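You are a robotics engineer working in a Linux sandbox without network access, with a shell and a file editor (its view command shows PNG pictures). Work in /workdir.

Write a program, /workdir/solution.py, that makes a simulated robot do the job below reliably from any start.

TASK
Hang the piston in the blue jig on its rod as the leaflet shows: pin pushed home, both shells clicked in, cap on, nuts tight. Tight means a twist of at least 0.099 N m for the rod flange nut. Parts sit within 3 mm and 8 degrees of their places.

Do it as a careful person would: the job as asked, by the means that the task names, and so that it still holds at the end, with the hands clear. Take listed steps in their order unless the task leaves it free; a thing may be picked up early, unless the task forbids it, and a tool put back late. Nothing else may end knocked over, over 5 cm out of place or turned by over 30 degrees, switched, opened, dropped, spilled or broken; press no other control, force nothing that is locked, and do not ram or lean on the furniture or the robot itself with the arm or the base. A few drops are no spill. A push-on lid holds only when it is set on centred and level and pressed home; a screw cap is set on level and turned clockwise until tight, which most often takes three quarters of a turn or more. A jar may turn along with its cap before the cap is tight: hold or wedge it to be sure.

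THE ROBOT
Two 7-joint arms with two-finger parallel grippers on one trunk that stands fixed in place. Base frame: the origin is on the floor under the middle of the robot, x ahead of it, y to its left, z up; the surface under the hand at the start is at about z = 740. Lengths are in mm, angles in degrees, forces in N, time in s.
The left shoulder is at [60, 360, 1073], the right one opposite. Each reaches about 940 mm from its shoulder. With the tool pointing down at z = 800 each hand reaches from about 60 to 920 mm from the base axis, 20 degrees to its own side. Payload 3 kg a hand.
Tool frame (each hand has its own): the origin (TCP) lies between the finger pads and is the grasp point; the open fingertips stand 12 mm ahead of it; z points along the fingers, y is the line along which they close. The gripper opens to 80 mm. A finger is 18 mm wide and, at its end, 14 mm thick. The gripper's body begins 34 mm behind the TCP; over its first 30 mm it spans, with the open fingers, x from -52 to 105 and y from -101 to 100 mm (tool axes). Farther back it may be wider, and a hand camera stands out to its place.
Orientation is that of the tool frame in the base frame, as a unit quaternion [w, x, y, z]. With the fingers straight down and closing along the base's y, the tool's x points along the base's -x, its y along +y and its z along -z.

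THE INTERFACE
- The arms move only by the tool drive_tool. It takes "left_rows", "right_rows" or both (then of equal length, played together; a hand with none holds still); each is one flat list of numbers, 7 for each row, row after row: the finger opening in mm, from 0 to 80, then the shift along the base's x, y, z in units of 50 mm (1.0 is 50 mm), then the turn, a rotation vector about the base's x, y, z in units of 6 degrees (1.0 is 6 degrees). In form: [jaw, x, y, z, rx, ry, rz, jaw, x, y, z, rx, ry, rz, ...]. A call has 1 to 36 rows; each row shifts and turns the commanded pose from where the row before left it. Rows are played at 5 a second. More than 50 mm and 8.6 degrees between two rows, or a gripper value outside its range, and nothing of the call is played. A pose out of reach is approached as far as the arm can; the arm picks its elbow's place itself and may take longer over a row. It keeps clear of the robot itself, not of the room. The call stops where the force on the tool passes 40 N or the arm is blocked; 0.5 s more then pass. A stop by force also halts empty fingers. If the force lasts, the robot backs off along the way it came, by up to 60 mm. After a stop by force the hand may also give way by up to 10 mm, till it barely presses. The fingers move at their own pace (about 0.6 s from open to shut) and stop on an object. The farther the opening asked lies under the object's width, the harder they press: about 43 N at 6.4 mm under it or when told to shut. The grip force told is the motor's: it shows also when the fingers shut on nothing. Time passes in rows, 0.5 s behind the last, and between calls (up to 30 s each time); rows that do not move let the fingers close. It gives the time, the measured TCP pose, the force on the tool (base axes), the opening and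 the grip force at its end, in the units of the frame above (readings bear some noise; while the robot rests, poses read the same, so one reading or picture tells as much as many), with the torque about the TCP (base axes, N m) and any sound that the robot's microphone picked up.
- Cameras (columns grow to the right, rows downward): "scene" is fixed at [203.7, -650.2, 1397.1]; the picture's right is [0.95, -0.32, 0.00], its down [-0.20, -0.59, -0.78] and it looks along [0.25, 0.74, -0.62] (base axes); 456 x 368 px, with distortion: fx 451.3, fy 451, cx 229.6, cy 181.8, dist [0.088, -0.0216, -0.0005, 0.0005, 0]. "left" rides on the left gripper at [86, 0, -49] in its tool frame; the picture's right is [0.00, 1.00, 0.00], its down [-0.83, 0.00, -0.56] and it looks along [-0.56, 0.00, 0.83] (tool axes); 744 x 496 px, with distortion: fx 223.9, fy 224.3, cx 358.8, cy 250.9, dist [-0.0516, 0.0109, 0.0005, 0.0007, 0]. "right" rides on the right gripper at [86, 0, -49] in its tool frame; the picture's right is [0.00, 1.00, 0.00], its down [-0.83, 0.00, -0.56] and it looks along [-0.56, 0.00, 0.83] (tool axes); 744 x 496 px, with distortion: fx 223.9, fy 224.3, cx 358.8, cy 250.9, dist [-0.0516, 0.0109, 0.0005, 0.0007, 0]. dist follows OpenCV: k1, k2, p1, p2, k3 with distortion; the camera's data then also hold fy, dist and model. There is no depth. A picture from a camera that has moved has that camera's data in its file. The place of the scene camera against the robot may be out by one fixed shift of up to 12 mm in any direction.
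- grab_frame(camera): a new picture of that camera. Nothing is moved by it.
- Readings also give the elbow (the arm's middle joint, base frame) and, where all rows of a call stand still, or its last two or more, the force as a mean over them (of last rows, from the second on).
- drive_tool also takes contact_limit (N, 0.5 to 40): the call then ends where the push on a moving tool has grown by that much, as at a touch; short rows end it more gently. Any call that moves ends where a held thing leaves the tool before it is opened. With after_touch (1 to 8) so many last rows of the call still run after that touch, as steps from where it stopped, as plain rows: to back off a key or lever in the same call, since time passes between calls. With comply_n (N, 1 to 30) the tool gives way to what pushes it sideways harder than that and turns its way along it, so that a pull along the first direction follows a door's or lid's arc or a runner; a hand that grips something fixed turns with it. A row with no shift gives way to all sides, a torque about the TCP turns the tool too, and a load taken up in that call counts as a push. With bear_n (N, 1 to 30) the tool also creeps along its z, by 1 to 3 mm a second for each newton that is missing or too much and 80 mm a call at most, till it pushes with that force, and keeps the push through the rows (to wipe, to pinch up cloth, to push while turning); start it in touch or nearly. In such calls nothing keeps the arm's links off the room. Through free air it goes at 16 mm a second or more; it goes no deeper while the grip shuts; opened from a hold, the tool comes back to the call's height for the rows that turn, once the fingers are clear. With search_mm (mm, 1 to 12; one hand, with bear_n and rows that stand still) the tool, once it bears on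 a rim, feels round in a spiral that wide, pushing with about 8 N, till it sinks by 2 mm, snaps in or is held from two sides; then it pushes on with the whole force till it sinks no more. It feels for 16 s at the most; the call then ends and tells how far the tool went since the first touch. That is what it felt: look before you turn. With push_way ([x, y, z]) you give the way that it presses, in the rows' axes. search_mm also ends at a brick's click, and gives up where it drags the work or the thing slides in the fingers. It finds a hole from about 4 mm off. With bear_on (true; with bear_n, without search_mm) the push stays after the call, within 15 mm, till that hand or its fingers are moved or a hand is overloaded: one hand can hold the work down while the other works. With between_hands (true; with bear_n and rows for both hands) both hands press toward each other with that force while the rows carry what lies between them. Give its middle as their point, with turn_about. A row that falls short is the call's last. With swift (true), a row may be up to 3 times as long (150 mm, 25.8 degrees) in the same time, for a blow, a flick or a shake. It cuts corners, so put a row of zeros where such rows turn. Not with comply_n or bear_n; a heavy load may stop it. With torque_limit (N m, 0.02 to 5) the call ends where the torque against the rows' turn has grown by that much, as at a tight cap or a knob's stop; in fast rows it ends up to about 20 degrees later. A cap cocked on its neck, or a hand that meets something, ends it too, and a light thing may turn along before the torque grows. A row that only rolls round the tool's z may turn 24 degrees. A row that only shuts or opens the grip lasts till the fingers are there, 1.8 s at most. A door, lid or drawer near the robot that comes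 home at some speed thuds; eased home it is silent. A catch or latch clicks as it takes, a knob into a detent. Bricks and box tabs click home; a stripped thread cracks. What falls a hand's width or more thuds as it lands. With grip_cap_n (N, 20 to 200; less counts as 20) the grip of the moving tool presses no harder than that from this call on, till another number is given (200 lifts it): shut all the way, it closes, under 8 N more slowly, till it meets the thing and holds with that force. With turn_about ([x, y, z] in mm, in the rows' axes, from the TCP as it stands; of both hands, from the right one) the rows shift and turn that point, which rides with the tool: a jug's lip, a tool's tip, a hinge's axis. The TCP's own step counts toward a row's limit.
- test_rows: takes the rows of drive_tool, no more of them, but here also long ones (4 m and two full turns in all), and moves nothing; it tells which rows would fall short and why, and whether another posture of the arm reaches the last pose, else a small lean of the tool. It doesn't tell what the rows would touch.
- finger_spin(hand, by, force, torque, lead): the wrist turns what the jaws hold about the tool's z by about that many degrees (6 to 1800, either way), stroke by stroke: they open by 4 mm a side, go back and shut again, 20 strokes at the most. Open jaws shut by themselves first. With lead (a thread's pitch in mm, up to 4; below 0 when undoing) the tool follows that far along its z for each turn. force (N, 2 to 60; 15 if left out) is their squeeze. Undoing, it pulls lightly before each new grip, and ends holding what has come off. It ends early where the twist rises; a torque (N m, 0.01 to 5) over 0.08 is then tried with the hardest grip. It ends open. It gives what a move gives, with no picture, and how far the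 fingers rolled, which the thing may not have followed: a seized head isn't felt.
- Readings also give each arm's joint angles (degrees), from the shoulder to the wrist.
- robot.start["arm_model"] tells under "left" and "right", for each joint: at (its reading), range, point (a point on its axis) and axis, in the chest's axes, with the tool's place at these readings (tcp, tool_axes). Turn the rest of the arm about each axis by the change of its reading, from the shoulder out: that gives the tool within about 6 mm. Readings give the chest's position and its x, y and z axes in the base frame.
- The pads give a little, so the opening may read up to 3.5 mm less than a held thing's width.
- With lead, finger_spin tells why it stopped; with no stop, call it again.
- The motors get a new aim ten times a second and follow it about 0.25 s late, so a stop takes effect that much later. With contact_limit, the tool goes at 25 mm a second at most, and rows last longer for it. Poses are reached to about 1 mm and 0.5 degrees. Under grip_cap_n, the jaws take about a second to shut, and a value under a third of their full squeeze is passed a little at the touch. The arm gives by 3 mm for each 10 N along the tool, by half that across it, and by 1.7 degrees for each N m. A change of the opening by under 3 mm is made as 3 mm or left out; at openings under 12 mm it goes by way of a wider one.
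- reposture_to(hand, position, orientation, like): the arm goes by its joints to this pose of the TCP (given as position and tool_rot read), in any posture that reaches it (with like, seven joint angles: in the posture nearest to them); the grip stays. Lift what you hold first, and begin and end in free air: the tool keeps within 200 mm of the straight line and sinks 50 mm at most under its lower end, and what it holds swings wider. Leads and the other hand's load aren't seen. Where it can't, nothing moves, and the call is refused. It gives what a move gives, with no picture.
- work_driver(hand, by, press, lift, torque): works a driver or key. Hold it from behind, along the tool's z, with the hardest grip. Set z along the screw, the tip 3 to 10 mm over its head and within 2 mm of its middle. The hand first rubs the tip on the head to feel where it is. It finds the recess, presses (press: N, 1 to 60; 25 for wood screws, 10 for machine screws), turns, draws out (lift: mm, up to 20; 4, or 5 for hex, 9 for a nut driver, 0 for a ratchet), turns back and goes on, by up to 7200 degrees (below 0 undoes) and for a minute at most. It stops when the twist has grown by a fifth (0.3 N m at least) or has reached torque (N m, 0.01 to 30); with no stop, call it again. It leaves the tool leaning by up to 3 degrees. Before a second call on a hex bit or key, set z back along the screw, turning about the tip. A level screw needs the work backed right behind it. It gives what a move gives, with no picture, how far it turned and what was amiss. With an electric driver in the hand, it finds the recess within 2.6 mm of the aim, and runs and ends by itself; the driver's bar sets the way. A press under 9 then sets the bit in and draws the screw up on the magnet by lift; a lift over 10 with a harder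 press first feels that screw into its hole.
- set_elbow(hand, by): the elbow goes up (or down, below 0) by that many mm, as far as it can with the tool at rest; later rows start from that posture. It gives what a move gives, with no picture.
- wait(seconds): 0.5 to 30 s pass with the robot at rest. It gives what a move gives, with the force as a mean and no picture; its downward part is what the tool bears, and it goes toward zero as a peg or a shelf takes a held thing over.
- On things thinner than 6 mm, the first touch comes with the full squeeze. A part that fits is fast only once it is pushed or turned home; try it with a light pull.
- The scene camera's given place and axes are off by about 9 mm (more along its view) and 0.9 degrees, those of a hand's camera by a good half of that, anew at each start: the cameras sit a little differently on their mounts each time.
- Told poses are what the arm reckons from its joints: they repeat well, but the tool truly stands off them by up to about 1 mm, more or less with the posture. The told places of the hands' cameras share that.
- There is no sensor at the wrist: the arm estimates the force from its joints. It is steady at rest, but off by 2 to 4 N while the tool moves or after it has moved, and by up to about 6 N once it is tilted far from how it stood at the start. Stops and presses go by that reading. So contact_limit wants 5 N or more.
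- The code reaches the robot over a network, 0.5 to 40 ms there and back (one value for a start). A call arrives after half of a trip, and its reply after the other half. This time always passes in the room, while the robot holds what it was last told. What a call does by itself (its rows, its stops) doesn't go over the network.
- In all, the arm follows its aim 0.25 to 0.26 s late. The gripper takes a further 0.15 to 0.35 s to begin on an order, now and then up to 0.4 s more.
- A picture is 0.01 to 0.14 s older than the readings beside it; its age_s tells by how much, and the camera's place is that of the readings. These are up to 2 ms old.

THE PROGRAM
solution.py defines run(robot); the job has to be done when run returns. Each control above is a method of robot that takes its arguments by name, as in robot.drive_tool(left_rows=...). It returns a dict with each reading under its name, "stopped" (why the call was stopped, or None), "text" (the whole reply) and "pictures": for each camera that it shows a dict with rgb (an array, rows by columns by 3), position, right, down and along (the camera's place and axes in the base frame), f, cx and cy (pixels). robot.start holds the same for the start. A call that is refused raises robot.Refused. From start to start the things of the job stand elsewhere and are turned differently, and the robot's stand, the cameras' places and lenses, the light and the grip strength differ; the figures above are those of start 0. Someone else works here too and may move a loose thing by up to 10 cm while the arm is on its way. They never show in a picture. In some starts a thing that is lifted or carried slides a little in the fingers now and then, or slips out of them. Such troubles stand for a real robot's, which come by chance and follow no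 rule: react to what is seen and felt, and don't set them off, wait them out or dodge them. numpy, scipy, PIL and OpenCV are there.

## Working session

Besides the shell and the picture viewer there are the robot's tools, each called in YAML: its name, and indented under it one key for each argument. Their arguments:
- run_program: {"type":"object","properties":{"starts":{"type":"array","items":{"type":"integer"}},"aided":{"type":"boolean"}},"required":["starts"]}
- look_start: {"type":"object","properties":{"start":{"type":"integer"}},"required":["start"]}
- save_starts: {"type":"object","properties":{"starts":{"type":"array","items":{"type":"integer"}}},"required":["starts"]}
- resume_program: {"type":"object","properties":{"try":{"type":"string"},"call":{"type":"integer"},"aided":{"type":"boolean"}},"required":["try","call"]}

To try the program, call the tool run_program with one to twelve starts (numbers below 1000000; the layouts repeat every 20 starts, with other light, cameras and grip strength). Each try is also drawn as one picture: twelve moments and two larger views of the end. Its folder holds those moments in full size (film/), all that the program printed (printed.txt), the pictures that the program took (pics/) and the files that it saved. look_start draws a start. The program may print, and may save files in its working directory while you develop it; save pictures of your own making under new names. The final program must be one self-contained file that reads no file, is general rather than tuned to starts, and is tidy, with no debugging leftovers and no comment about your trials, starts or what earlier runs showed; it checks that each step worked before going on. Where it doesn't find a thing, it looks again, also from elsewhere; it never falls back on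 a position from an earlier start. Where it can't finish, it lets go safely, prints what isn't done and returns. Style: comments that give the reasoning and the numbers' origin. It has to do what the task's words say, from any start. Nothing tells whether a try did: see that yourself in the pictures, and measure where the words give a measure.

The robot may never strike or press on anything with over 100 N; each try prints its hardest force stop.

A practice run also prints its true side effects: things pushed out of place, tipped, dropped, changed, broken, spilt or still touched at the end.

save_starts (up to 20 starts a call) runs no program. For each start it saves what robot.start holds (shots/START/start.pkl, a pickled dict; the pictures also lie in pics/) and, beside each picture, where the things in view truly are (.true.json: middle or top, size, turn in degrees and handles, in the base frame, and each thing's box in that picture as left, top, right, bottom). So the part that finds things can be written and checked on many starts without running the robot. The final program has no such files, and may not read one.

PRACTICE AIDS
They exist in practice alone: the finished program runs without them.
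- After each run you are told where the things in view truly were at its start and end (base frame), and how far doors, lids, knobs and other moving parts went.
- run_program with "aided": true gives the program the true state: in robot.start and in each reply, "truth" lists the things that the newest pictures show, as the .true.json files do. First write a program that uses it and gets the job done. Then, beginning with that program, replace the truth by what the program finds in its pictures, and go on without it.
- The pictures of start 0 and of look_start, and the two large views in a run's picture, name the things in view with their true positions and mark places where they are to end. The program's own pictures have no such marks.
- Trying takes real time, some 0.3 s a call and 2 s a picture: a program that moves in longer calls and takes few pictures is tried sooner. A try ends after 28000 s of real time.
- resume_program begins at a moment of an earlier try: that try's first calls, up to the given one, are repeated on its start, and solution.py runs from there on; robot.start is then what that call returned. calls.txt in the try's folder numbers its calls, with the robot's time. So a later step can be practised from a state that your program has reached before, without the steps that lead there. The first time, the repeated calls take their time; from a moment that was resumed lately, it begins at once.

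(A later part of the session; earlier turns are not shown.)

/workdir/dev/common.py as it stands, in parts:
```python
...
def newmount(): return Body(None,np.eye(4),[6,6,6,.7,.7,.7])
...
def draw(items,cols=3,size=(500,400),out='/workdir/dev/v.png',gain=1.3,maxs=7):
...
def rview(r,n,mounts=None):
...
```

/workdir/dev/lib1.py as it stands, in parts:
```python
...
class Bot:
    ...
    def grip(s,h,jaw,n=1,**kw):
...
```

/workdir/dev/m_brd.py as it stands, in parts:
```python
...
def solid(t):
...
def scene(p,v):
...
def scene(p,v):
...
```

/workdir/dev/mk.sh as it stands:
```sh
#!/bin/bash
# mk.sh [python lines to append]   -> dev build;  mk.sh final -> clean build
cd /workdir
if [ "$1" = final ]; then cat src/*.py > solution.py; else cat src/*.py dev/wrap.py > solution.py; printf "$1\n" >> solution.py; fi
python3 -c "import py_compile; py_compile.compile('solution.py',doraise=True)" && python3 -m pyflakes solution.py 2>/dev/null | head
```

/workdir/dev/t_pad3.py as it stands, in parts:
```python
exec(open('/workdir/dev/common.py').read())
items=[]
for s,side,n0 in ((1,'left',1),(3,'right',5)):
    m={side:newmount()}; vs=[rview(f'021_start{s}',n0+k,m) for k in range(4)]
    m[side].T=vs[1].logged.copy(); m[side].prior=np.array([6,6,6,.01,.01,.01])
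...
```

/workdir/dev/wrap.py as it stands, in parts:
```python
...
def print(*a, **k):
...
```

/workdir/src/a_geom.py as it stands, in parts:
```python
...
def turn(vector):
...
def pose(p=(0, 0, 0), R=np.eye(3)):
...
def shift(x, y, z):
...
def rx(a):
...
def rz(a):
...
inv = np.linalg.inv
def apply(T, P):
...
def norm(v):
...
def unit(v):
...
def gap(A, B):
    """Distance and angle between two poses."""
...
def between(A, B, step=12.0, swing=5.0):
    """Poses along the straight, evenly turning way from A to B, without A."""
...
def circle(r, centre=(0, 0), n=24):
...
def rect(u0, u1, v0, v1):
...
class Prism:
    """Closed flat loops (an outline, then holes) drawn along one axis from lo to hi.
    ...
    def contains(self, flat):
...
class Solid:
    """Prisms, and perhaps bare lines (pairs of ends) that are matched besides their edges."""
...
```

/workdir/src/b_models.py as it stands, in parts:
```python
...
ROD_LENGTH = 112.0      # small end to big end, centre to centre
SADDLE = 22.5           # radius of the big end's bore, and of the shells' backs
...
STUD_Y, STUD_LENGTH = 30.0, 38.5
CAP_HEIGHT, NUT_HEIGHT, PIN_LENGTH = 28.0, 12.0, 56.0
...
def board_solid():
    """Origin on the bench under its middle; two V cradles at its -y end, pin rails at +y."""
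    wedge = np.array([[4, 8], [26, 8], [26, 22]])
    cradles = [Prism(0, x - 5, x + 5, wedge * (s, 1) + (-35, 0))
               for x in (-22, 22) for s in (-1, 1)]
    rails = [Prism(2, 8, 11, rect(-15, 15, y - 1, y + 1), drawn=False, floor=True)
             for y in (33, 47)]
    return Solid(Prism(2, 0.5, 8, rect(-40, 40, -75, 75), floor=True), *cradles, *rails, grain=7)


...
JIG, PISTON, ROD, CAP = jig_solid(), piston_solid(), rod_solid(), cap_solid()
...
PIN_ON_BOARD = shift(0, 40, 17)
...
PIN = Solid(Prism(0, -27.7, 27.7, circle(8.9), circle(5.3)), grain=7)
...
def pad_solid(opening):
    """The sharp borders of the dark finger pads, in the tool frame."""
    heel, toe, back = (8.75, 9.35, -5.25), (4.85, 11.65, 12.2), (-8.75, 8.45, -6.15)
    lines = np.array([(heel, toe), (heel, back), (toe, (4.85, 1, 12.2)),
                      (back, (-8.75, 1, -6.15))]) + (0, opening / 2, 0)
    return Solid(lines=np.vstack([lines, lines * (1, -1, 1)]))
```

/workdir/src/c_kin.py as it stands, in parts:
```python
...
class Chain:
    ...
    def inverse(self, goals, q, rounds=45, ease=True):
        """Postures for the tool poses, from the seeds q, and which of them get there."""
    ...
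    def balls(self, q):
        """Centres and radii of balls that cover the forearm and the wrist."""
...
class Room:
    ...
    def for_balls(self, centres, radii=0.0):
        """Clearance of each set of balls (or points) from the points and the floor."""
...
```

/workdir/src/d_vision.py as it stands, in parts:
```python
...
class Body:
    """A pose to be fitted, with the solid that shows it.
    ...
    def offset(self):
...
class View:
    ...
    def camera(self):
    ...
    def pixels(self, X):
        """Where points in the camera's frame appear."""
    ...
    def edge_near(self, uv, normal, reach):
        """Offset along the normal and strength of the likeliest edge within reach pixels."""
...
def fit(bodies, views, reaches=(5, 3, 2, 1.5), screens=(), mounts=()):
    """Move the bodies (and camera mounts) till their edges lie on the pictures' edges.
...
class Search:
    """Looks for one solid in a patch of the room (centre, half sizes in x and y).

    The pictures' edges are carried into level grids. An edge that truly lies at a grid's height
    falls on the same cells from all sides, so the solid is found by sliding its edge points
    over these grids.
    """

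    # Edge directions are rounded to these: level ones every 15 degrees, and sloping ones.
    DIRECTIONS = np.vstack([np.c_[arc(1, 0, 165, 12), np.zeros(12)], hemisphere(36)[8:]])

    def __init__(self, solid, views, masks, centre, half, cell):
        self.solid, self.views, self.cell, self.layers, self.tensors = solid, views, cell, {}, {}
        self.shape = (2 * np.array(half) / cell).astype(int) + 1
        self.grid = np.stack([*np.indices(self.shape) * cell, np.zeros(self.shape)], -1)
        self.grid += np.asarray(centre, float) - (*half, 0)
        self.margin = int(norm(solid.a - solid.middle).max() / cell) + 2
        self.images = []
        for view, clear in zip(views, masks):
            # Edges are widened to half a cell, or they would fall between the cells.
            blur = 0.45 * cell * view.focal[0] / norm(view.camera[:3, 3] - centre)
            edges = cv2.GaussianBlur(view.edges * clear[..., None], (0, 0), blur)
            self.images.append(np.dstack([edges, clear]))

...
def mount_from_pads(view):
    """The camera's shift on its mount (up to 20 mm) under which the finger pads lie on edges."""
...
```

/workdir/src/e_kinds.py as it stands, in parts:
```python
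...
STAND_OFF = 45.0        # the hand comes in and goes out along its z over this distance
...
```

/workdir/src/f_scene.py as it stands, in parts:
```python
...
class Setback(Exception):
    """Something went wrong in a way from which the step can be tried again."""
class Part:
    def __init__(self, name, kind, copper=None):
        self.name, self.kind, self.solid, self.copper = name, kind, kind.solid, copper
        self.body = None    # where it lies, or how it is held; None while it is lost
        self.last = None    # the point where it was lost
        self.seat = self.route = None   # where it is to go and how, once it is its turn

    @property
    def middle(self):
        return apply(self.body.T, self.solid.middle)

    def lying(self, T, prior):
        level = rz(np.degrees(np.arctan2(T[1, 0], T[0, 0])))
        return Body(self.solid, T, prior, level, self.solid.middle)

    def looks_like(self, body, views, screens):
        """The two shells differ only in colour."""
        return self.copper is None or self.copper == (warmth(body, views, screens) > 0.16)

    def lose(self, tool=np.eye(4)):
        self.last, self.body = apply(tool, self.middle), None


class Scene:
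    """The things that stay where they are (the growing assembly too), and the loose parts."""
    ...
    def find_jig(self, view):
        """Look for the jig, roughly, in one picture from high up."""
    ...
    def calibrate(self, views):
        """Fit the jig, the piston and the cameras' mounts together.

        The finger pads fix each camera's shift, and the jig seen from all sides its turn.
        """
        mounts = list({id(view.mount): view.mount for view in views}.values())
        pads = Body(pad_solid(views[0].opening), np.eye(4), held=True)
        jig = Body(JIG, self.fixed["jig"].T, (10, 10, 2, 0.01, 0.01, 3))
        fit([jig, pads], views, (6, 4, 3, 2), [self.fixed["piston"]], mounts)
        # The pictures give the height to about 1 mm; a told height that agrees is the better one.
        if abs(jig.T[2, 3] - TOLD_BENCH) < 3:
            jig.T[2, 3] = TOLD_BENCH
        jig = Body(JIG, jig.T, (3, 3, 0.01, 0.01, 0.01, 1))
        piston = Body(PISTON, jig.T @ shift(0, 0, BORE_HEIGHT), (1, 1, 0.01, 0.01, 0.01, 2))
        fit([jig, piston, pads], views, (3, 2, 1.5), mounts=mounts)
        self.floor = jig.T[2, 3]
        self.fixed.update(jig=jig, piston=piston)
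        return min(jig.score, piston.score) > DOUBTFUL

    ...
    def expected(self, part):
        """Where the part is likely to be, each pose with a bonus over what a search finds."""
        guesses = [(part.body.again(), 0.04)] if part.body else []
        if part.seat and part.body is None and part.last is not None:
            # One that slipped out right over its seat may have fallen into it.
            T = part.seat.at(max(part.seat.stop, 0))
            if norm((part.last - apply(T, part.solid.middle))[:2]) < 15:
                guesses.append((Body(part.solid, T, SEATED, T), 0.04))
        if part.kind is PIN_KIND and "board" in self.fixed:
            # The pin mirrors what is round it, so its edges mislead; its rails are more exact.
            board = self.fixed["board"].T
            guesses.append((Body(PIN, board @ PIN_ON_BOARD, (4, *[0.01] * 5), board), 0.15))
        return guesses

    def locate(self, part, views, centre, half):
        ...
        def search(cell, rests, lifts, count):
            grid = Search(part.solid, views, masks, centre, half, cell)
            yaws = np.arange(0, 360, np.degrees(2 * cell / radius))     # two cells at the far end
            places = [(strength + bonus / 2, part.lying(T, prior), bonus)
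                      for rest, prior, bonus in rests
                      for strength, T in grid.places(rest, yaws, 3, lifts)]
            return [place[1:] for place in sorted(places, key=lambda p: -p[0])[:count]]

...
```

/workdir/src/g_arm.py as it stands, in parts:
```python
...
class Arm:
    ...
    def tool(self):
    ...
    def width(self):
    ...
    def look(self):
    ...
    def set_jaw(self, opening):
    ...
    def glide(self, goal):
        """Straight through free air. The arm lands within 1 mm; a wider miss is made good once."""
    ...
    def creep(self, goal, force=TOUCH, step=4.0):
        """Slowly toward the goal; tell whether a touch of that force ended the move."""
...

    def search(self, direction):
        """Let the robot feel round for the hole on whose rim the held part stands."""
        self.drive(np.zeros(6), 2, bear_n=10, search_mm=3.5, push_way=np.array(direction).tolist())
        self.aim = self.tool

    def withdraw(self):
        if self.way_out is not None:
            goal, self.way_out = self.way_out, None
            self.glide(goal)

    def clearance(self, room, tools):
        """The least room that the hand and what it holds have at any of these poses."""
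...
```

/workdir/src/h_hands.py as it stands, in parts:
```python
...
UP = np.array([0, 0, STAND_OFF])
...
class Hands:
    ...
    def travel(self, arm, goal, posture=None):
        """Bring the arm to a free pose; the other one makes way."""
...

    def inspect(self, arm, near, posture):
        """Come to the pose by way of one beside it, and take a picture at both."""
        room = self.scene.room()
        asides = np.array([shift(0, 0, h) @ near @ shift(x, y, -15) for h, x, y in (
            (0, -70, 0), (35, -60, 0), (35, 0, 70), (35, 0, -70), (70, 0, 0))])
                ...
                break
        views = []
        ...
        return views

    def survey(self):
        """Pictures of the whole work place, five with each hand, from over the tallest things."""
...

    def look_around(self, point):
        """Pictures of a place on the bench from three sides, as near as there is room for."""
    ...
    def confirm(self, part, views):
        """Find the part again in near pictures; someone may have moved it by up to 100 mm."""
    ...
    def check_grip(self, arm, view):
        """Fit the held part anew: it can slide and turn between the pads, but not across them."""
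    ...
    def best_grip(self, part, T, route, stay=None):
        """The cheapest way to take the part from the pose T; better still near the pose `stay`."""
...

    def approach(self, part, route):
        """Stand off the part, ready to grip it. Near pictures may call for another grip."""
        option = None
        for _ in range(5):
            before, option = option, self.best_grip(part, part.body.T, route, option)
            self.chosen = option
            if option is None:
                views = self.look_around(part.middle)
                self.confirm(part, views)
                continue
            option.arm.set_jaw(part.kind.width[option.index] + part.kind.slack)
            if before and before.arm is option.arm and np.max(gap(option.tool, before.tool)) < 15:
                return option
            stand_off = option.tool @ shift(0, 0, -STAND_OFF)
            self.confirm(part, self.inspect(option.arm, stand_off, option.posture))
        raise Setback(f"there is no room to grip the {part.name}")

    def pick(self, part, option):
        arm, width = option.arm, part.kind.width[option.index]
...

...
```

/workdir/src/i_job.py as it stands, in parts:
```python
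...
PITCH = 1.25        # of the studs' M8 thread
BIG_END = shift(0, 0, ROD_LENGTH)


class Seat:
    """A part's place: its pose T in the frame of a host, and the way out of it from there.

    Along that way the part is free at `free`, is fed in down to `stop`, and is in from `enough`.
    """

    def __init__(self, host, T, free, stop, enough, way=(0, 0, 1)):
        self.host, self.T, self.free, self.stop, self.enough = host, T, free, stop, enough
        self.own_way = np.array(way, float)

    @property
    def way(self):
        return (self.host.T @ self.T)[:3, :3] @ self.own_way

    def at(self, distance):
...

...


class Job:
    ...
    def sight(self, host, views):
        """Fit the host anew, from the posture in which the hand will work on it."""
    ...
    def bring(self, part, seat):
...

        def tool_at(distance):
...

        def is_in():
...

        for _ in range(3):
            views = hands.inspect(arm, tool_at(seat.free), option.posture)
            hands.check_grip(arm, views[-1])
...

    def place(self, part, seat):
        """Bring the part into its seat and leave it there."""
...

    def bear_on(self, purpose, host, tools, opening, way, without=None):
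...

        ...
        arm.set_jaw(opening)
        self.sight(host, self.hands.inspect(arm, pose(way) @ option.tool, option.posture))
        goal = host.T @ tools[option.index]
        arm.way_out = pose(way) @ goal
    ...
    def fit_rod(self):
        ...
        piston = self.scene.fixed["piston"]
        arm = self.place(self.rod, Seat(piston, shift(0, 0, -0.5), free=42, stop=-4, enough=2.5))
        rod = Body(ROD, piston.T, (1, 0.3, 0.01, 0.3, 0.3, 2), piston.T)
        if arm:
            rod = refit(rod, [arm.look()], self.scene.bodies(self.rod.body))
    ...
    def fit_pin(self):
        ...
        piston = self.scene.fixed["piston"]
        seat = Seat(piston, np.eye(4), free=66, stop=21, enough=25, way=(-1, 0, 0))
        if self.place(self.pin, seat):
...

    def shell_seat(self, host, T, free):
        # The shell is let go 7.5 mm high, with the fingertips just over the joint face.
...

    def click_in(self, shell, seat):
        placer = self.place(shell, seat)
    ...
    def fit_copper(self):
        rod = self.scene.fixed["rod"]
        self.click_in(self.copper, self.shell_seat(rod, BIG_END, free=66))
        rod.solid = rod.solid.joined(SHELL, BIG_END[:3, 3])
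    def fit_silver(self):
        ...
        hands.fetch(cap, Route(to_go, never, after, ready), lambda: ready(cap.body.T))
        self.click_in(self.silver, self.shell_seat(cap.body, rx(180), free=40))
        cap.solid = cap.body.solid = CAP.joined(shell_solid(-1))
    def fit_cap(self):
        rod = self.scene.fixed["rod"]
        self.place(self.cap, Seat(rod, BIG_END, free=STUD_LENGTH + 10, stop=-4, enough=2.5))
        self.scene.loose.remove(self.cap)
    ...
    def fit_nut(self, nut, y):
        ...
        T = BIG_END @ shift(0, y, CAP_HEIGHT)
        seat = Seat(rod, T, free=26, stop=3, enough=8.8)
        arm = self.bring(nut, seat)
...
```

View /workdir/dev/v.png

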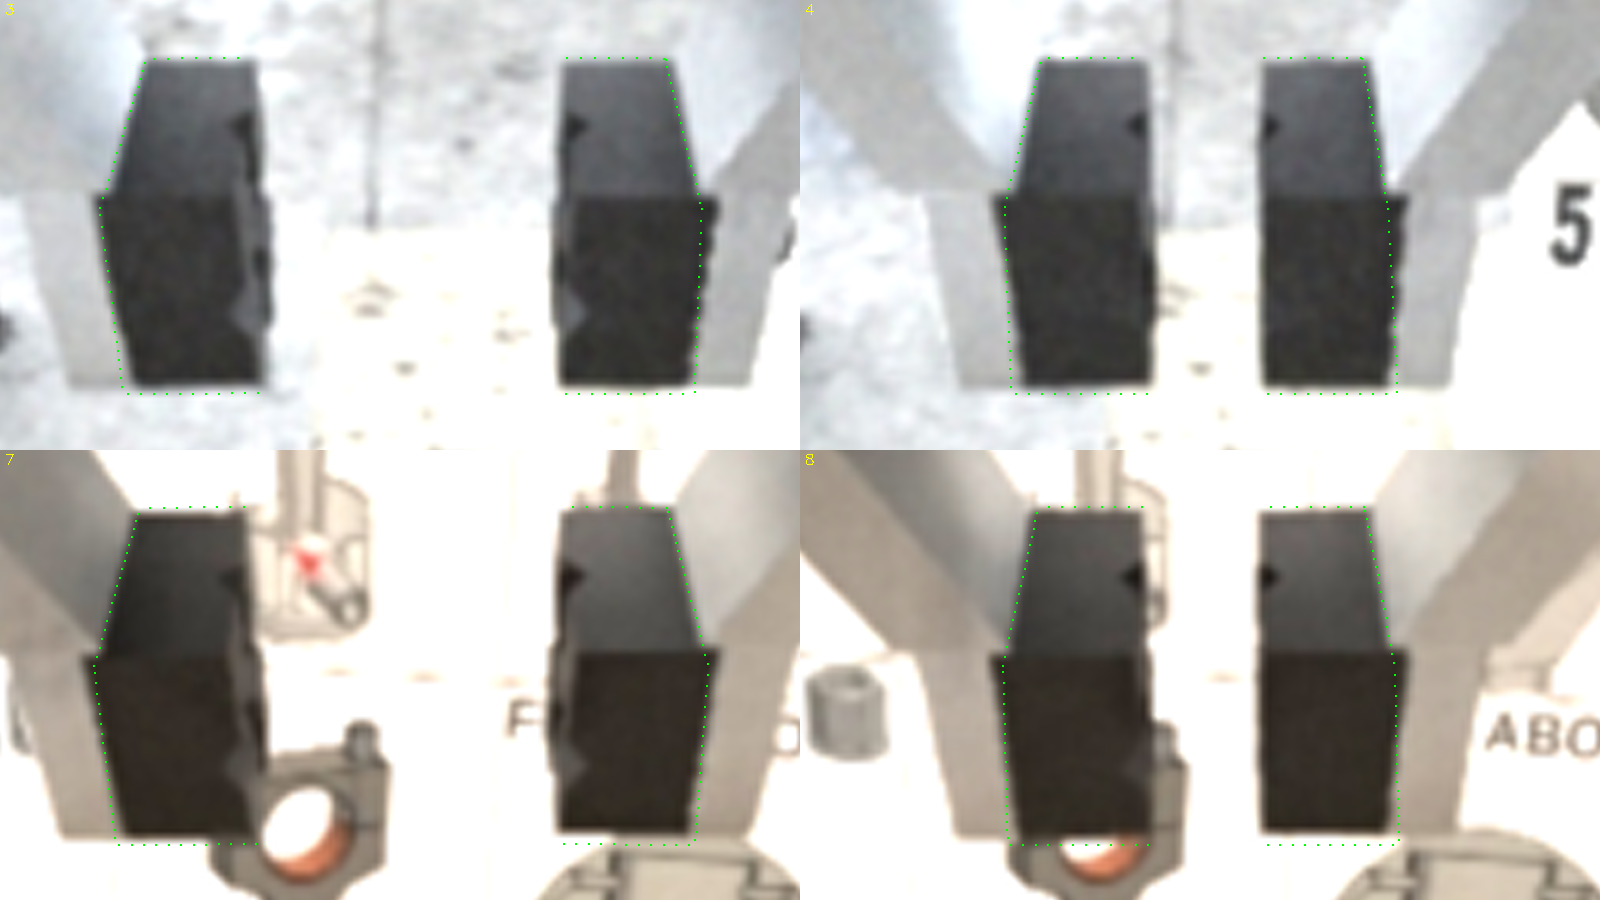

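```bash
cd /workdir && cat > dev/t_pad4.py <<'EOF'
exec(open('/workdir/dev/common.py').read())
import scipy.optimize as so
cams=[]
for s in (1,2,3,4,5,7):
  for side,n0 in (('left',1),('right',5)):
    m={side:newmount()}; vs=[rview(f'021_start{s}',n0+k,m) for k in range(4)]
    m[side].T=vs[1].logged.copy(); m[side].prior=np.array([6,6,6,.01,.01,.01])
    pads=Body(pad_solid(vs[0].opening-2.2),np.eye(4),held=True); fit([pads],vs[:1],(4,3,2,1.5,1.5),mounts=[m[side]])
    cams.append((m[side],vs))
# params: back x,y,z ; heel x,y1,y2,z ; toe x,y,z
p0=np.array([-8.75,7.35,-6.15, 8.75,8.0,9.0,-5.25, 5.5,10.0,11.5])
def lines(p):
    xb,yb,zb,xh,y1,y2,zh,xt,yt,zt=p
    return np.array([[(xb,yb,zb),(xh,y1,zh)],[(xh,y2,zh),(xt,yt,zt)],[(xb,0,zb),(xb,yb,zb)],[(xt,0,zt),(xt,yt,zt)],[(xh,2.5,zh),(xh,y1,zh)]])
S=np.linspace(.15,.85,7)
def pts(p,v):
    L=lines(p)+(0,v.opening/2,0); L=np.vstack([L,L*(1,-1,1)])
    P=(L[:,None,0]+S[None,:,None]*(L[:,None,1]-L[:,None,0])).reshape(-1,3); d=np.repeat(unit(L[:,1]-L[:,0]),len(S),0); return P,d
def proj(v,M,P): return v.pixels(apply(inv(v.told@M)@v.tool,P))
x=np.r_[p0,np.concatenate([np.r_[m.T[:3,3],0,0,0] for m,_ in cams])]
def M(x,k): q=x[10+6*k:16+6*k]; return pose(q[:3],turn(q[3:]))
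for reach in (3,2,1.5,1.5):
    data=[]
    for k,(m,vs) in enumerate(cams):
        for v in vs:
            P,d=pts(x[:10],v); uv=proj(v,M(x,k),P); n=unit(proj(v,M(x,k),P+.1*d)-uv)[:,::-1]*(1,-1)
            off,st=v.edge_near(uv,n,reach); data.append((k,v,uv+n*off[:,None],n,np.clip((st-2.5)/11.5,0,1)**.5))
    def res(x):
        r=[((proj(v,M(x,k),pts(x[:10],v)[0])-uv)*n).sum(1)*w/0.5 for k,v,uv,n,w in data]
        return np.concatenate(r+[(x[10:].reshape(-1,6)/[8,8,8,.5,.5,.5]).ravel(),[(x[0]+x[3])*10,(x[2]+x[6]+11.4)*5]])
    r=so.least_squares(res,x,loss='soft_l1',f_scale=.7,max_nfev=6); x=r.x; print(x[:10],np.median(np.abs(r.fun)))
print(x[10:].reshape(-1,6)); print(x[10:].reshape(-1,6).mean(0))
R=np.array([((proj(v,M(x,k),pts(x[:10],v)[0])-uv)*n).sum(1) for k,v,uv,n,w in data]).reshape(-1,4,10,7)
print(np.median(R,(0,3))); print(np.median(np.abs(R),(0,3)))
items=[]
for k in (0,5):
    m,vs=cams[k]; m.T=M(x,k)
    for v in (vs[0],vs[2]):
        L=lines(x[:10])+(0,v.opening/2,0); items.append((v,[Body(Solid(lines=np.vstack([L,L*(1,-1,1)])),np.eye(4),held=True)]))
draw(items,cols=2,size=(900,400),maxs=10,gain=2)
EOF
time python3 dev/t_pad4.py
```

```text
[-8.79  7.82 -5.72  8.18  7.8   8.95 -5.75  5.63  9.84 11.19] 0.39490375507880915
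[-8.62  7.93 -5.83  8.36  8.03  9.17 -5.62  7.42  9.42 10.09] 0.2903986496292229
[-8.39  7.9  -5.82  8.49  8.02  9.16 -5.57  7.48  9.44 10.17] 0.2625171325378327
[-8.46  7.92 -5.81  8.46  8.03  9.16 -5.59  7.49  9.44 10.13] 0.252130695072863
[[ -2.04  -1.79 -10.2    0.33  -0.54   0.09]
 [  1.59   2.34  11.78   0.54   0.08   0.4 ]
 [ -2.24  -6.51   0.35  -0.15  -0.25  -0.03]
 [ -3.51  -2.91  13.34  -0.14   0.04   0.14]
 [  2.45   5.51   9.91  -0.23  -0.23   0.23]
 [ -2.     4.45  -7.08   0.46   0.14   0.54]
 [ -4.8   -1.02  -4.12  -0.63  -0.     0.08]
 [ -8.15  -1.37   5.49  -0.6    0.39  -0.27]
 [ -7.25   8.64   2.42  -0.14   0.32  -0.16]
 [  2.13  -4.28   4.55  -0.12  -0.23   0.46]
 [  2.03   2.58 -11.35   0.21  -0.89  -0.51]
 [ -0.24   1.71   4.34   1.02   0.23  -0.05]]
[-1.84  0.61  1.62  0.05 -0.08  0.08]
[[ 0.02 -0.03 -0.03  0.01 -0.07  0.01  0.07  0.04 -0.02  0.08]
 [ 0.01  0.05 -0.01 -0.01 -0.01 -0.   -0.05 -0.13 -0.04  0.05]
 [-0.02  0.03 -0.04  0.    0.05 -0.05  0.    0.02 -0.01  0.03]
 [-0.06  0.01 -0.02  0.02  0.02 -0.01  0.04  0.07 -0.    0.01]]
[[0.13 0.16 0.16 0.18 0.4  0.13 0.18 0.18 0.14 0.36]
 [0.09 0.13 0.14 0.11 0.21 0.13 0.15 0.28 0.12 0.15]
 [0.05 0.11 0.21 0.22 0.33 0.1  0.11 0.17 0.14 0.12]
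 [0.07 0.11 0.18 0.17 0.24 0.11 0.17 0.24 0.12 0.13]]
real	0m11.366s
user	0m12.548s
sys	0m0.636s
```

View /workdir/dev/v.png

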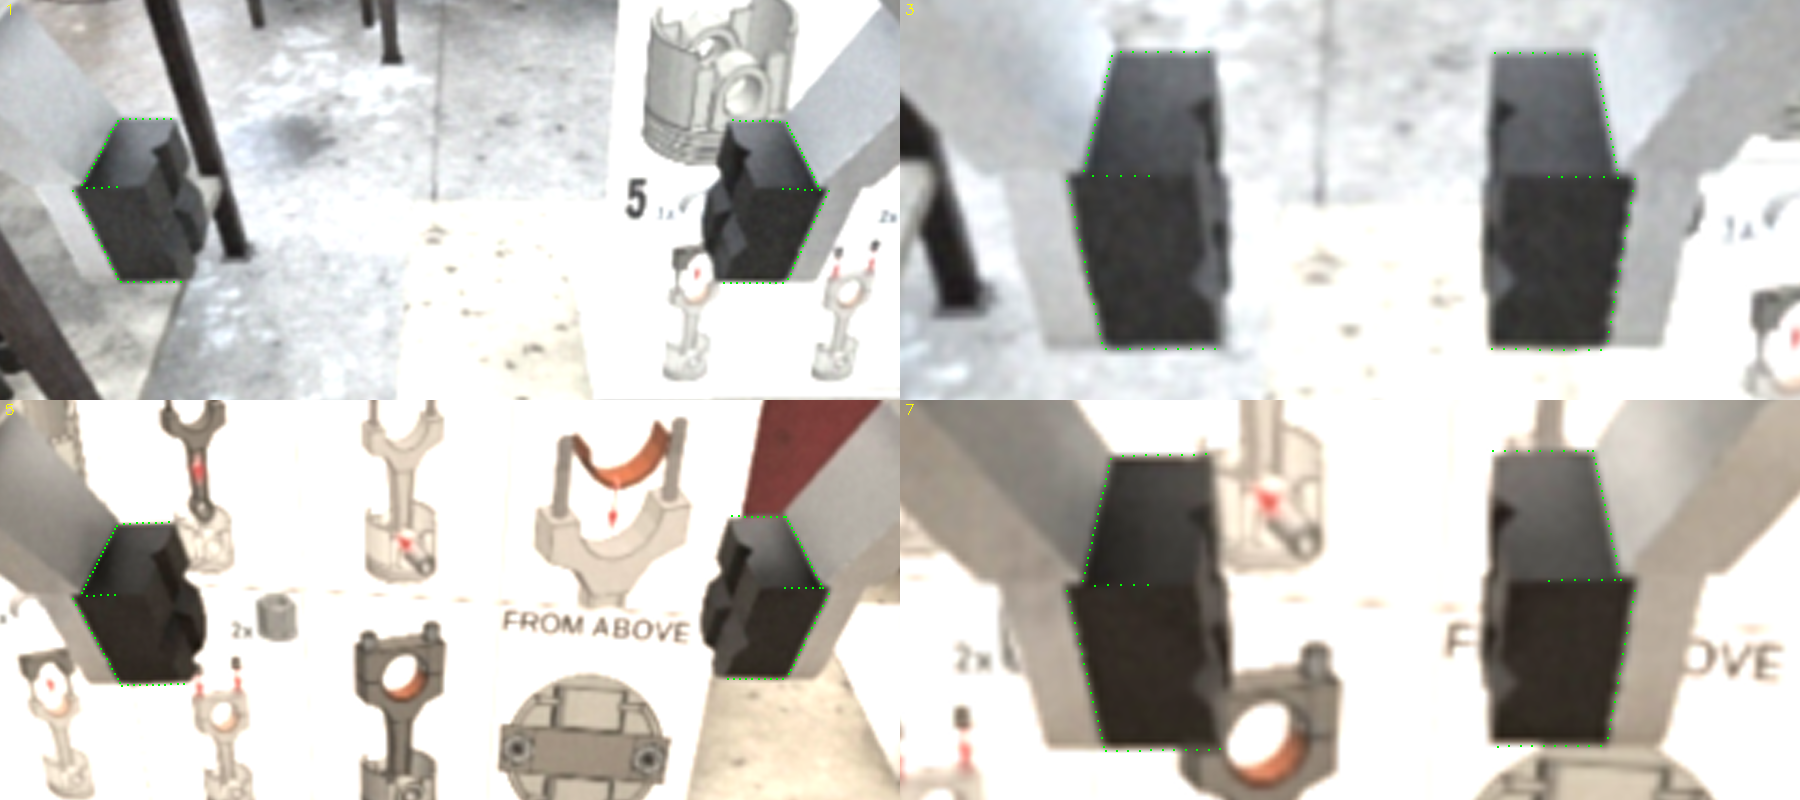

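```bash
cd /workdir && python3 - <<'EOF'
import re
p='src/b_models.py'; s=open(p).read()
old=s[s.index('    heel, toe, back ='):s.index('    return Solid(lines=np.vstack([lines, lines * (1, -1, 1)]))')]
new='''    far, toe = (-8.45, 7.9, -5.8), (7.5, 9.45, 10.15)
    lines = np.array([(far, (8.45, 8.05, -5.6)), (far, (-8.45, 0.5, -5.8)),
                      (toe, (8.45, 9.15, -5.6)), (toe, (7.5, 0.5, 10.15))]) + (0, opening / 2, 0)
'''
open(p,'w').write(s.replace(old,new))
EOF
cat > dev/t_cal2.py <<'EOF'
exec(open('/workdir/dev/common.py').read())
r=sys.argv[1]
m={'left':newmount(),'right':newmount()}
for h,n in (('left',1),('right',2)): m[h].T=mount_from_pads(rview(r,n,m))
sc=Scene([]); sc.find_jig(rview(r,3,m)); vs=[rview(r,n,m) for n in range(4,14)]
print(sc.calibrate(vs),sc.fixed['jig'].T[:3,3],sc.fixed['piston'].T[:3,3],[x.offset() for x in m.values()])
P=np.round(sc.fixed['jig'].T[:2,3]/50)*50
for n in map(int,sys.argv[2].split(',')):
    v=rview(r,n,m)
    jig=Body(JIG,shift(*P,740),(3,3,3,.01,.01,1)); pis=Body(PISTON,shift(*P,783),(3,3,3,.01,.01,2))
    fit([jig,pis],[v],(4,3,2,1.5))
    pads=Body(pad_solid(v.opening),np.eye(4),(2,2,2,.01,.01,.01),held=True); fit([pads],[v],(3,2,1.5))
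    print(v.n,'cam',(v.camera[:3,3]-[*P,783]).round(),'jig',jig.offset()[[0,1,2,5]],round(jig.score,2),'piston',pis.offset()[[0,1,2,5]],round(pis.score,2),'pads',pads.offset()[:3],round(pads.score,2))
EOF
python3 dev/t_cal2.py 020 14,15,17,18,19,21,23,24,25,26,27,28,29
```

```text
True [500.6    0.01 740.  ] [500.75  -0.15 783.  ] [array([-1.27,  3.44,  0.82, -0.01,  0.12,  0.5 ]), array([-4.57,  4.73, -9.85,  0.22,  0.71, -0.01])]
14 cam [-84. 183.  92.] jig [-0.67  1.25  0.5   0.3 ] 0.52 piston [ 1.03  0.18  0.51 -0.42] 0.14 pads [-0.16 -0.03  0.07] 0.69
15 cam [-20. 212.  77.] jig [1.62 1.06 0.5  0.44] 0.56 piston [-0.26  1.61 -1.01 -3.8 ] 0.27 pads [-0.13 -0.05  0.14] 0.79
17 cam [-114.  158.  108.] jig [0.73 0.07 0.1  0.1 ] 0.56 piston [ 0.52  0.99 -1.55 -0.66] 0.35 pads [-0.11 -0.04 -0.02] 0.71
18 cam [ 79.   5. 126.] jig [ 0.86  0.36 -1.45  0.4 ] 0.64 piston [-0.36  0.51 -2.14  0.43] 0.45 pads [-0.32 -0.05  0.19] 0.69
19 cam [104.   5.  58.] jig [ 0.73  0.68 -0.95  0.93] 0.65 piston [ 0.8   0.46 -0.7   0.1 ] 0.59 pads [-0.19 -0.07  0.17] 0.68
21 cam [106.   6.  61.] jig [ 0.66  0.32 -1.48  0.24] 0.66 piston [ 1.22  0.09 -0.21 -0.31] 0.55 pads [-0.26 -0.03  0.11] 0.66
23 cam [105.   5.  58.] jig [ 0.43  0.48 -1.28  0.76] 0.66 piston [ 0.85 -0.01 -0.63 -0.5 ] 0.56 pads [-0.24 -0.05  0.13] 0.66
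24 cam [137.   4.  30.] jig [ 0.41 -0.08 -0.63  0.5 ] 0.63 piston [ 2.01  0.37  0.13 -0.87] 0.53 pads [-0.14 -0.11 -0.04] 0.61
25 cam [  30. -110.   88.] jig [ 0.46 -0.1  -0.06  0.14] 0.65 piston [0. 0. 0. 0.] 0.0 pads [-0.13 -0.06  0.09] 0.73
26 cam [ -31. -104.   50.] jig [ 0.64  0.41 -0.63  0.11] 0.57 piston [ 0.15  0.76  0.16 -0.19] 0.57 pads [-0.11 -0.07  0.07] 0.75
27 cam [  89. -119.  166.] jig [ 0.44  0.04 -0.25  0.22] 0.61 piston [-0.02 -0.26 -0.22 -0.24] 0.47 pads [-0.04  0.01 -0.03] 0.74
28 cam [  96. -205.  144.] jig [ 0.25  0.36 -0.76 -0.03] 0.59 piston [ 2.62 -0.6   0.13 -1.33] 0.29 pads [ 0.06 -0.06 -0.08] 0.65
29 cam [104. -89. 166.] jig [-1.61  1.21 -4.12  0.28] 0.52 piston [-0.15  0.52 -1.62  0.03] 0.48 pads [-0.04  0.01  0.04] 0.79
```

```bash
cd /workdir && cat > dev/ed.py <<'EOF'
def rep(f, old, new, count=1):
    p='/workdir/'+(f if '/' in f else [x for x in __import__('glob').glob('src/*.py',root_dir='/workdir') if x.startswith('src/'+f+'_')][0]); s=open(p).read()
    assert s.count(old)>=1, ('missing',f,old[:60]); assert count!=1 or s.count(old)==1, ('ambiguous',f,old[:60])
    open(p,'w').write(s.replace(old,new))
def between_(f, a, b, new):
    p='/workdir/'+[x for x in __import__('glob').glob('src/*.py',root_dir='/workdir') if x.startswith('src/'+f+'_')][0]; s=open(p).read()
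    assert s.count(a)==1,('a',f,a,s.count(a)); i=s.index(a); j=s.index(b,i+len(a)) if b else len(s)
    open(p,'w').write(s[:i]+new+s[j:])
EOF
python3 - <<'EOF'
exec(open('/workdir/dev/ed.py').read())
# terrain-following search
rep('d','''    The pictures' edges are carried into level grids. An edge that truly lies at a grid's height
    falls on the same cells from all sides, so the solid is found by sliding its edge points
    over these grids.
''','''    The pictures' edges are carried into grids at several heights over the bench, or over the
    floors that lie on it. An edge that truly lies at a grid's height falls on the same cells
    from all sides, so the solid is found by sliding its edge points over these grids.
''')
rep('d','def __init__(self, solid, views, masks, centre, half, cell):','def __init__(self, solid, views, masks, centre, half, cell, floors=()):')
rep('d','''        self.margin = int(norm(solid.a''','''        cells = self.grid.reshape(-1, 3)
        for body, prism in ((b, p) for b in floors for p in b.solid.prisms if p.floor):
            cells[prism.contains(apply(inv(body.T), cells)[:, :2]), 2] = centre[2] + prism.hi
        self.margin = int(norm(solid.a''')
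rep('f','Search(part.solid, views, masks, centre, half, cell)','Search(part.solid, views, masks, centre, half, cell, self.fixed.values())')
rep('f','''            guesses.append((Body(PIN, board @ PIN_ON_BOARD, (4, *[0.01] * 5), board), 0.15))
''','''            guesses += [(Body(PIN, board @ shift(x, 0, 0) @ PIN_ON_BOARD, (4, *[0.01] * 5), board),
                         0.15) for x in range(-15, 16, 5)]
''')
rep('f','(1, 1, 0.01, 0.01, 0.01, 2))','(1, 1, 0.3, 0.01, 0.01, 2))')
rep('b','''Prism(2, 8, 11, rect(-15, 15, y - 1, y + 1), drawn=False, floor=True)
             for y in (33, 47)]''','''Prism(2, 8, 11, rect(-15, 15, y - 1, y + 1), drawn=False, floor=True)
             for y in (33, 47)]''')
# orbiting aside views
between_('h','    def inspect(self','    def survey','''    def inspect(self, arm, near, posture, point):
        """Come to the pose by way of one that sees the point from beside; look from both."""
        room = self.scene.room()
        asides = np.array([shift(0, 0, h) @ pose(point) @ rz(a) @ pose(-point) @ near
                           for h in (10, 35, 70) for a in (40, -40, 25, -25)])
        q, there = arm.chain.inverse(asides, np.tile(posture, (len(asides), 1)), 25, ease=False)
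        there &= room.for_balls(*arm.chain.balls(q)) > 10
        stops = [(near, posture)]
        for aside, its_posture in zip(asides[there], q[there]):
            if arm.clearance(room, between(pose(4 * UP) @ aside, aside, 25)) > 10:
                stops.insert(0, (aside, its_posture))
                break
        views = []
        for stop in stops:
            self.travel(arm, *stop)
            views.append(arm.look())
        return views

''')
between_('h','    def approach(self','    def pick','''    def approach(self, part, route):
        """Stand off the part, ready to grip it. Near pictures may call for another grip."""
        if self.best_grip(part, part.body.T, route) is None:
            self.confirm(part, self.look_around(part.middle))
        before = None
        for _ in range(4):
            option = self.chosen = self.best_grip(part, part.body.T, route, before)
            if option is None:
                break
            option.arm.set_jaw(part.kind.width[option.index] + part.kind.slack)
            if before and before.arm is option.arm and np.max(gap(option.tool, before.tool)) < 15:
                return option
            before, stand_off = option, option.tool @ shift(0, 0, -STAND_OFF)
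            self.confirm(part, self.inspect(option.arm, stand_off, option.posture, part.middle))
        raise Setback(f"there is no room to grip the {part.name}")

''')
between_('i','class Seat:','    @property\n    def way','''class Seat:
    """A part's place: its pose T in the frame of a host, and the way out of it from there.

    Along that way the part meets a rim at `rim` if it is off centre; it is fed in down to
    `stop`, and is in from `enough`. From the rim it is tried again at the shifts `tries`.
    """

    def __init__(self, host, T, rim, stop, enough, way=(0, 0, 1), tries=RING):
        self.host, self.T, self.rim, self.stop, self.enough = host, T, rim, stop, enough
        self.own_way, self.free = np.array(way, float), rim + 12
        across = np.eye(3)[self.own_way == 0]
        self.tries = np.vstack([(0, 0), *tries]) @ across

''')
rep('i','BIG_END = shift(0, 0, ROD_LENGTH)\n','''BIG_END = shift(0, 0, ROD_LENGTH)
RING = np.vstack([circle(1.3, n=6), circle(2.5, n=10)])     # the holes take a miss of about 1 mm
''')
between_('i','        for _ in range(3):\n            views = hands.inspect','    def place(','''        views = hands.inspect(arm, tool_at(seat.free), option.posture, seat.at(seat.rim)[:3, 3])
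        hands.check_grip(arm, views[-1])
        self.sight(seat.host, views)
        arm.way_out = tool_at(seat.free)
        arm.glide(arm.way_out)
        for aside in seat.tries @ seat.at(0)[:3, :3].T:
            arm.creep(pose(aside) @ tool_at(seat.rim + 3))
            # The arm stops 0.25 s late: slowly over the rim, lest the part turn in the fingers.
            if not arm.creep(pose(aside) @ tool_at(max(seat.rim - 5, seat.stop)), 6, step=1):
                arm.creep(pose(aside) @ tool_at(seat.stop), step=2.5)
            if is_in():
                return arm
        raise Setback(f"the {part.name} would not go in")

''')
rep('i','''        self.sight(host, self.hands.inspect(arm, pose(way) @ option.tool, option.posture))
''','''        self.sight(host, self.hands.inspect(arm, pose(way) @ option.tool, option.posture,
                                            option.tool[:3, 3]))
''')
rep('i','''        arm = self.place(self.rod, Seat(piston, shift(0, 0, -0.5), free=42, stop=-4, enough=2.5))
        rod = Body(ROD, piston.T, (1, 0.3, 0.01, 0.3, 0.3, 2), piston.T)
''','''        arm = self.place(self.rod, Seat(piston, shift(0, 0, -0.5), rim=29, stop=-4, enough=2.5,
                                        tries=[(x, 0) for x in (1.5, -1.5, 3, -3, 4.5, -4.5)]))
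        rod = Body(ROD, piston.T, (1, 1, 0.3, 0.3, 0.3, 2), piston.T, BIG_END[:3, 3])
''')
rep('i','free=66, stop=21','rim=58, stop=21')
between_('i','    def shell_seat','    def click_in','''    def shell_seat(self, host, T, rim):
        # The shell is let go 7.5 mm high, with the fingertips just over the joint face.
        return Seat(host, T, rim, stop=7.5, enough=11.5, tries=circle(1.5, n=4))

''')
rep('i','BIG_END, free=66))','BIG_END, rim=STUD_LENGTH + 10))')
rep('i','rx(180), free=40))','rx(180), rim=SADDLE))')
rep('i','free=STUD_LENGTH + 10, stop=-4','rim=STUD_LENGTH, stop=-4')
rep('i','free=26, stop=3','rim=STUD_LENGTH - CAP_HEIGHT, stop=3')
between_('g','    def search(self','    def withdraw','')
EOF
dev/mk.sh "TRIES=4"
```

```text
(no output)
```

run_program:
  starts: [1,2]
  aided: true

```text
start 1: the program ran to its end; ended at 162 s after 96 calls; force stops 0; side effects: none; picture: runs/022_start1/film.png
truly, at the start (base frame, mm): short connecting rod middle [677.0, 221.0, 751.0], turned -164.0 degrees; short wrist pin middle [656.0, -84.0, 757.0], turned -95.0 degrees; rod cap middle [517.0, -42.0, 754.0], turned -2.0 degrees; copper bearing shell middle [526.0, -141.0, 749.0], turned 108.0 degrees; silver bearing shell middle [473.0, -197.0, 749.0], turned 134.0 degrees; rod flange nut middle [453.0, 111.0, 746.0], turned -67.0 degrees; rod flange nut middle [785.0, -118.0, 746.0], turned -13.0 degrees; shell board middle [652.0, -124.0, 751.0], turned 175.0 degrees; scrap tray middle [680.0, -380.0, 755.0], turned -90.0 degrees; new piston middle [650.0, 50.0, 779.0], turned -180.0 degrees; wear plate middle [500.0, -495.0, 743.0], turned -90.0 degrees
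truly, at the end (base frame, mm): short connecting rod middle [520.0, 259.0, 751.0], turned -174.0 degrees; short wrist pin middle [656.0, -84.0, 757.0], turned -95.0 degrees; rod cap middle [517.0, -42.0, 754.0], turned -2.0 degrees; copper bearing shell middle [526.0, -141.0, 749.0], turned 108.0 degrees; silver bearing shell middle [473.0, -197.0, 749.0], turned 134.0 degrees; rod flange nut middle [453.0, 111.0, 746.0], turned -67.0 degrees; rod flange nut middle [785.0, -118.0, 746.0], turned -13.0 degrees; wear plate middle [500.0, -495.0, 743.0], turned -90.0 degrees; pump cover middle [500.0, -645.0, 755.0], turned -90.0 degrees; hex key middle [500.0, -785.0, 788.0], turned -90.0 degrees
Setback: there is no clear way for the left arm
Setback: there is no clear way for the left arm
Setback: there is no clear way for the left arm
Setback: there is no clear way for the left arm
Not done: stand the rod in the piston; push the pin home; click the copper shell into the rod; click the silver shell into the cap; put the cap on; tighten the first nut; turn the piston square again; tighten the second nut; turn the piston square again
calls 96 views 25 time 162 cpu 79

start 2: the program ran to its end; ended at 184 s after 111 calls; force stops 6, the hardest at 40 N; side effects: pr rod is still touched; picture: runs/022_start2/film.png
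truly, at the start (base frame, mm): short connecting rod middle [380.0, 157.0, 751.0], turned -94.0 degrees; short wrist pin middle [414.0, -87.0, 757.0], turned -83.0 degrees; rod cap middle [523.0, 169.0, 754.0], turned -108.0 degrees; copper bearing shell middle [302.0, 68.0, 749.0], turned -92.0 degrees; silver bearing shell middle [559.0, -94.0, 749.0], turned -49.0 degrees; rod flange nut middle [319.0, -184.0, 746.0], turned 50.0 degrees; rod flange nut middle [336.0, -144.0, 746.0], turned -173.0 degrees; shell board middle [419.0, -127.0, 751.0], turned -173.0 degrees; leaflet middle [704.0, 46.0, 873.0], turned -89.0 degrees; new piston middle [450.0, 50.0, 779.0], turned -180.0 degrees; scrap tray middle [480.0, -380.0, 755.0], turned -90.0 degrees
truly, at the end (base frame, mm): short connecting rod middle [300.0, 259.0, 753.0], turned -31.0 degrees; short wrist pin middle [414.0, -87.0, 757.0], turned -83.0 degrees; rod cap middle [523.0, 169.0, 754.0], turned -108.0 degrees; copper bearing shell middle [302.0, 68.0, 749.0], turned -92.0 degrees; silver bearing shell middle [559.0, -94.0, 749.0], turned -49.0 degrees; rod flange nut middle [319.0, -184.0, 746.0], turned 50.0 degrees; rod flange nut middle [336.0, -144.0, 746.0], turned -173.0 degrees; new piston middle [450.0, 50.0, 779.0], turned -180.0 degrees; wear plate middle [300.0, -495.0, 743.0], turned -90.0 degrees; pump cover middle [300.0, -645.0, 755.0], turned -90.0 degrees; hex key middle [300.0, -785.0, 788.0], turned -90.0 degrees; cover screw middle [412.0, -710.0, 766.0], turned -90.0 degrees; shell board middle [419.0, -127.0, 751.0], turned -173.0 degrees; new gear middle [465.0, -717.0, 783.0], turned -90.0 degrees; scrap tray middle [480.0, -380.0, 755.0], turned -90.0 degrees; key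 block middle [300.0, -785.0, 760.0], turned -90.0 degrees
Setback: a move was refused (it found no way there; nothing moved)
Setback: a move was refused (it found no way there; nothing moved)
Setback: the left arm was stopped (stopped in row 11 (left hand): the force on the tool passed its limit at 40 N (t)
Setback: the left arm was stopped (stopped in row 11 (left hand): the force on the tool passed its limit at 40 N (t)
Setback: the left arm was stopped (stopped in row 11 (left hand): the force on the tool passed its limit at 40 N (t)
Setback: the left arm was stopped (stopped in row 1 (left hand): the force on the tool passed its limit at 40 N (th)
Setback: the left arm was stopped (stopped in row 11 (left hand): the force on the tool passed its limit at 40 N (t)
Setback: the left arm was stopped (stopped in row 11 (left hand): the force on the tool passed its limit at 40 N (t)
Not done: stand the rod in the piston; push the pin home; click the copper shell into the rod; click the silver shell into the cap; put the cap on; tighten the first nut; turn the piston square again; tighten the second nut; turn the piston square again
calls 111 views 28 time 184 cpu 90
```

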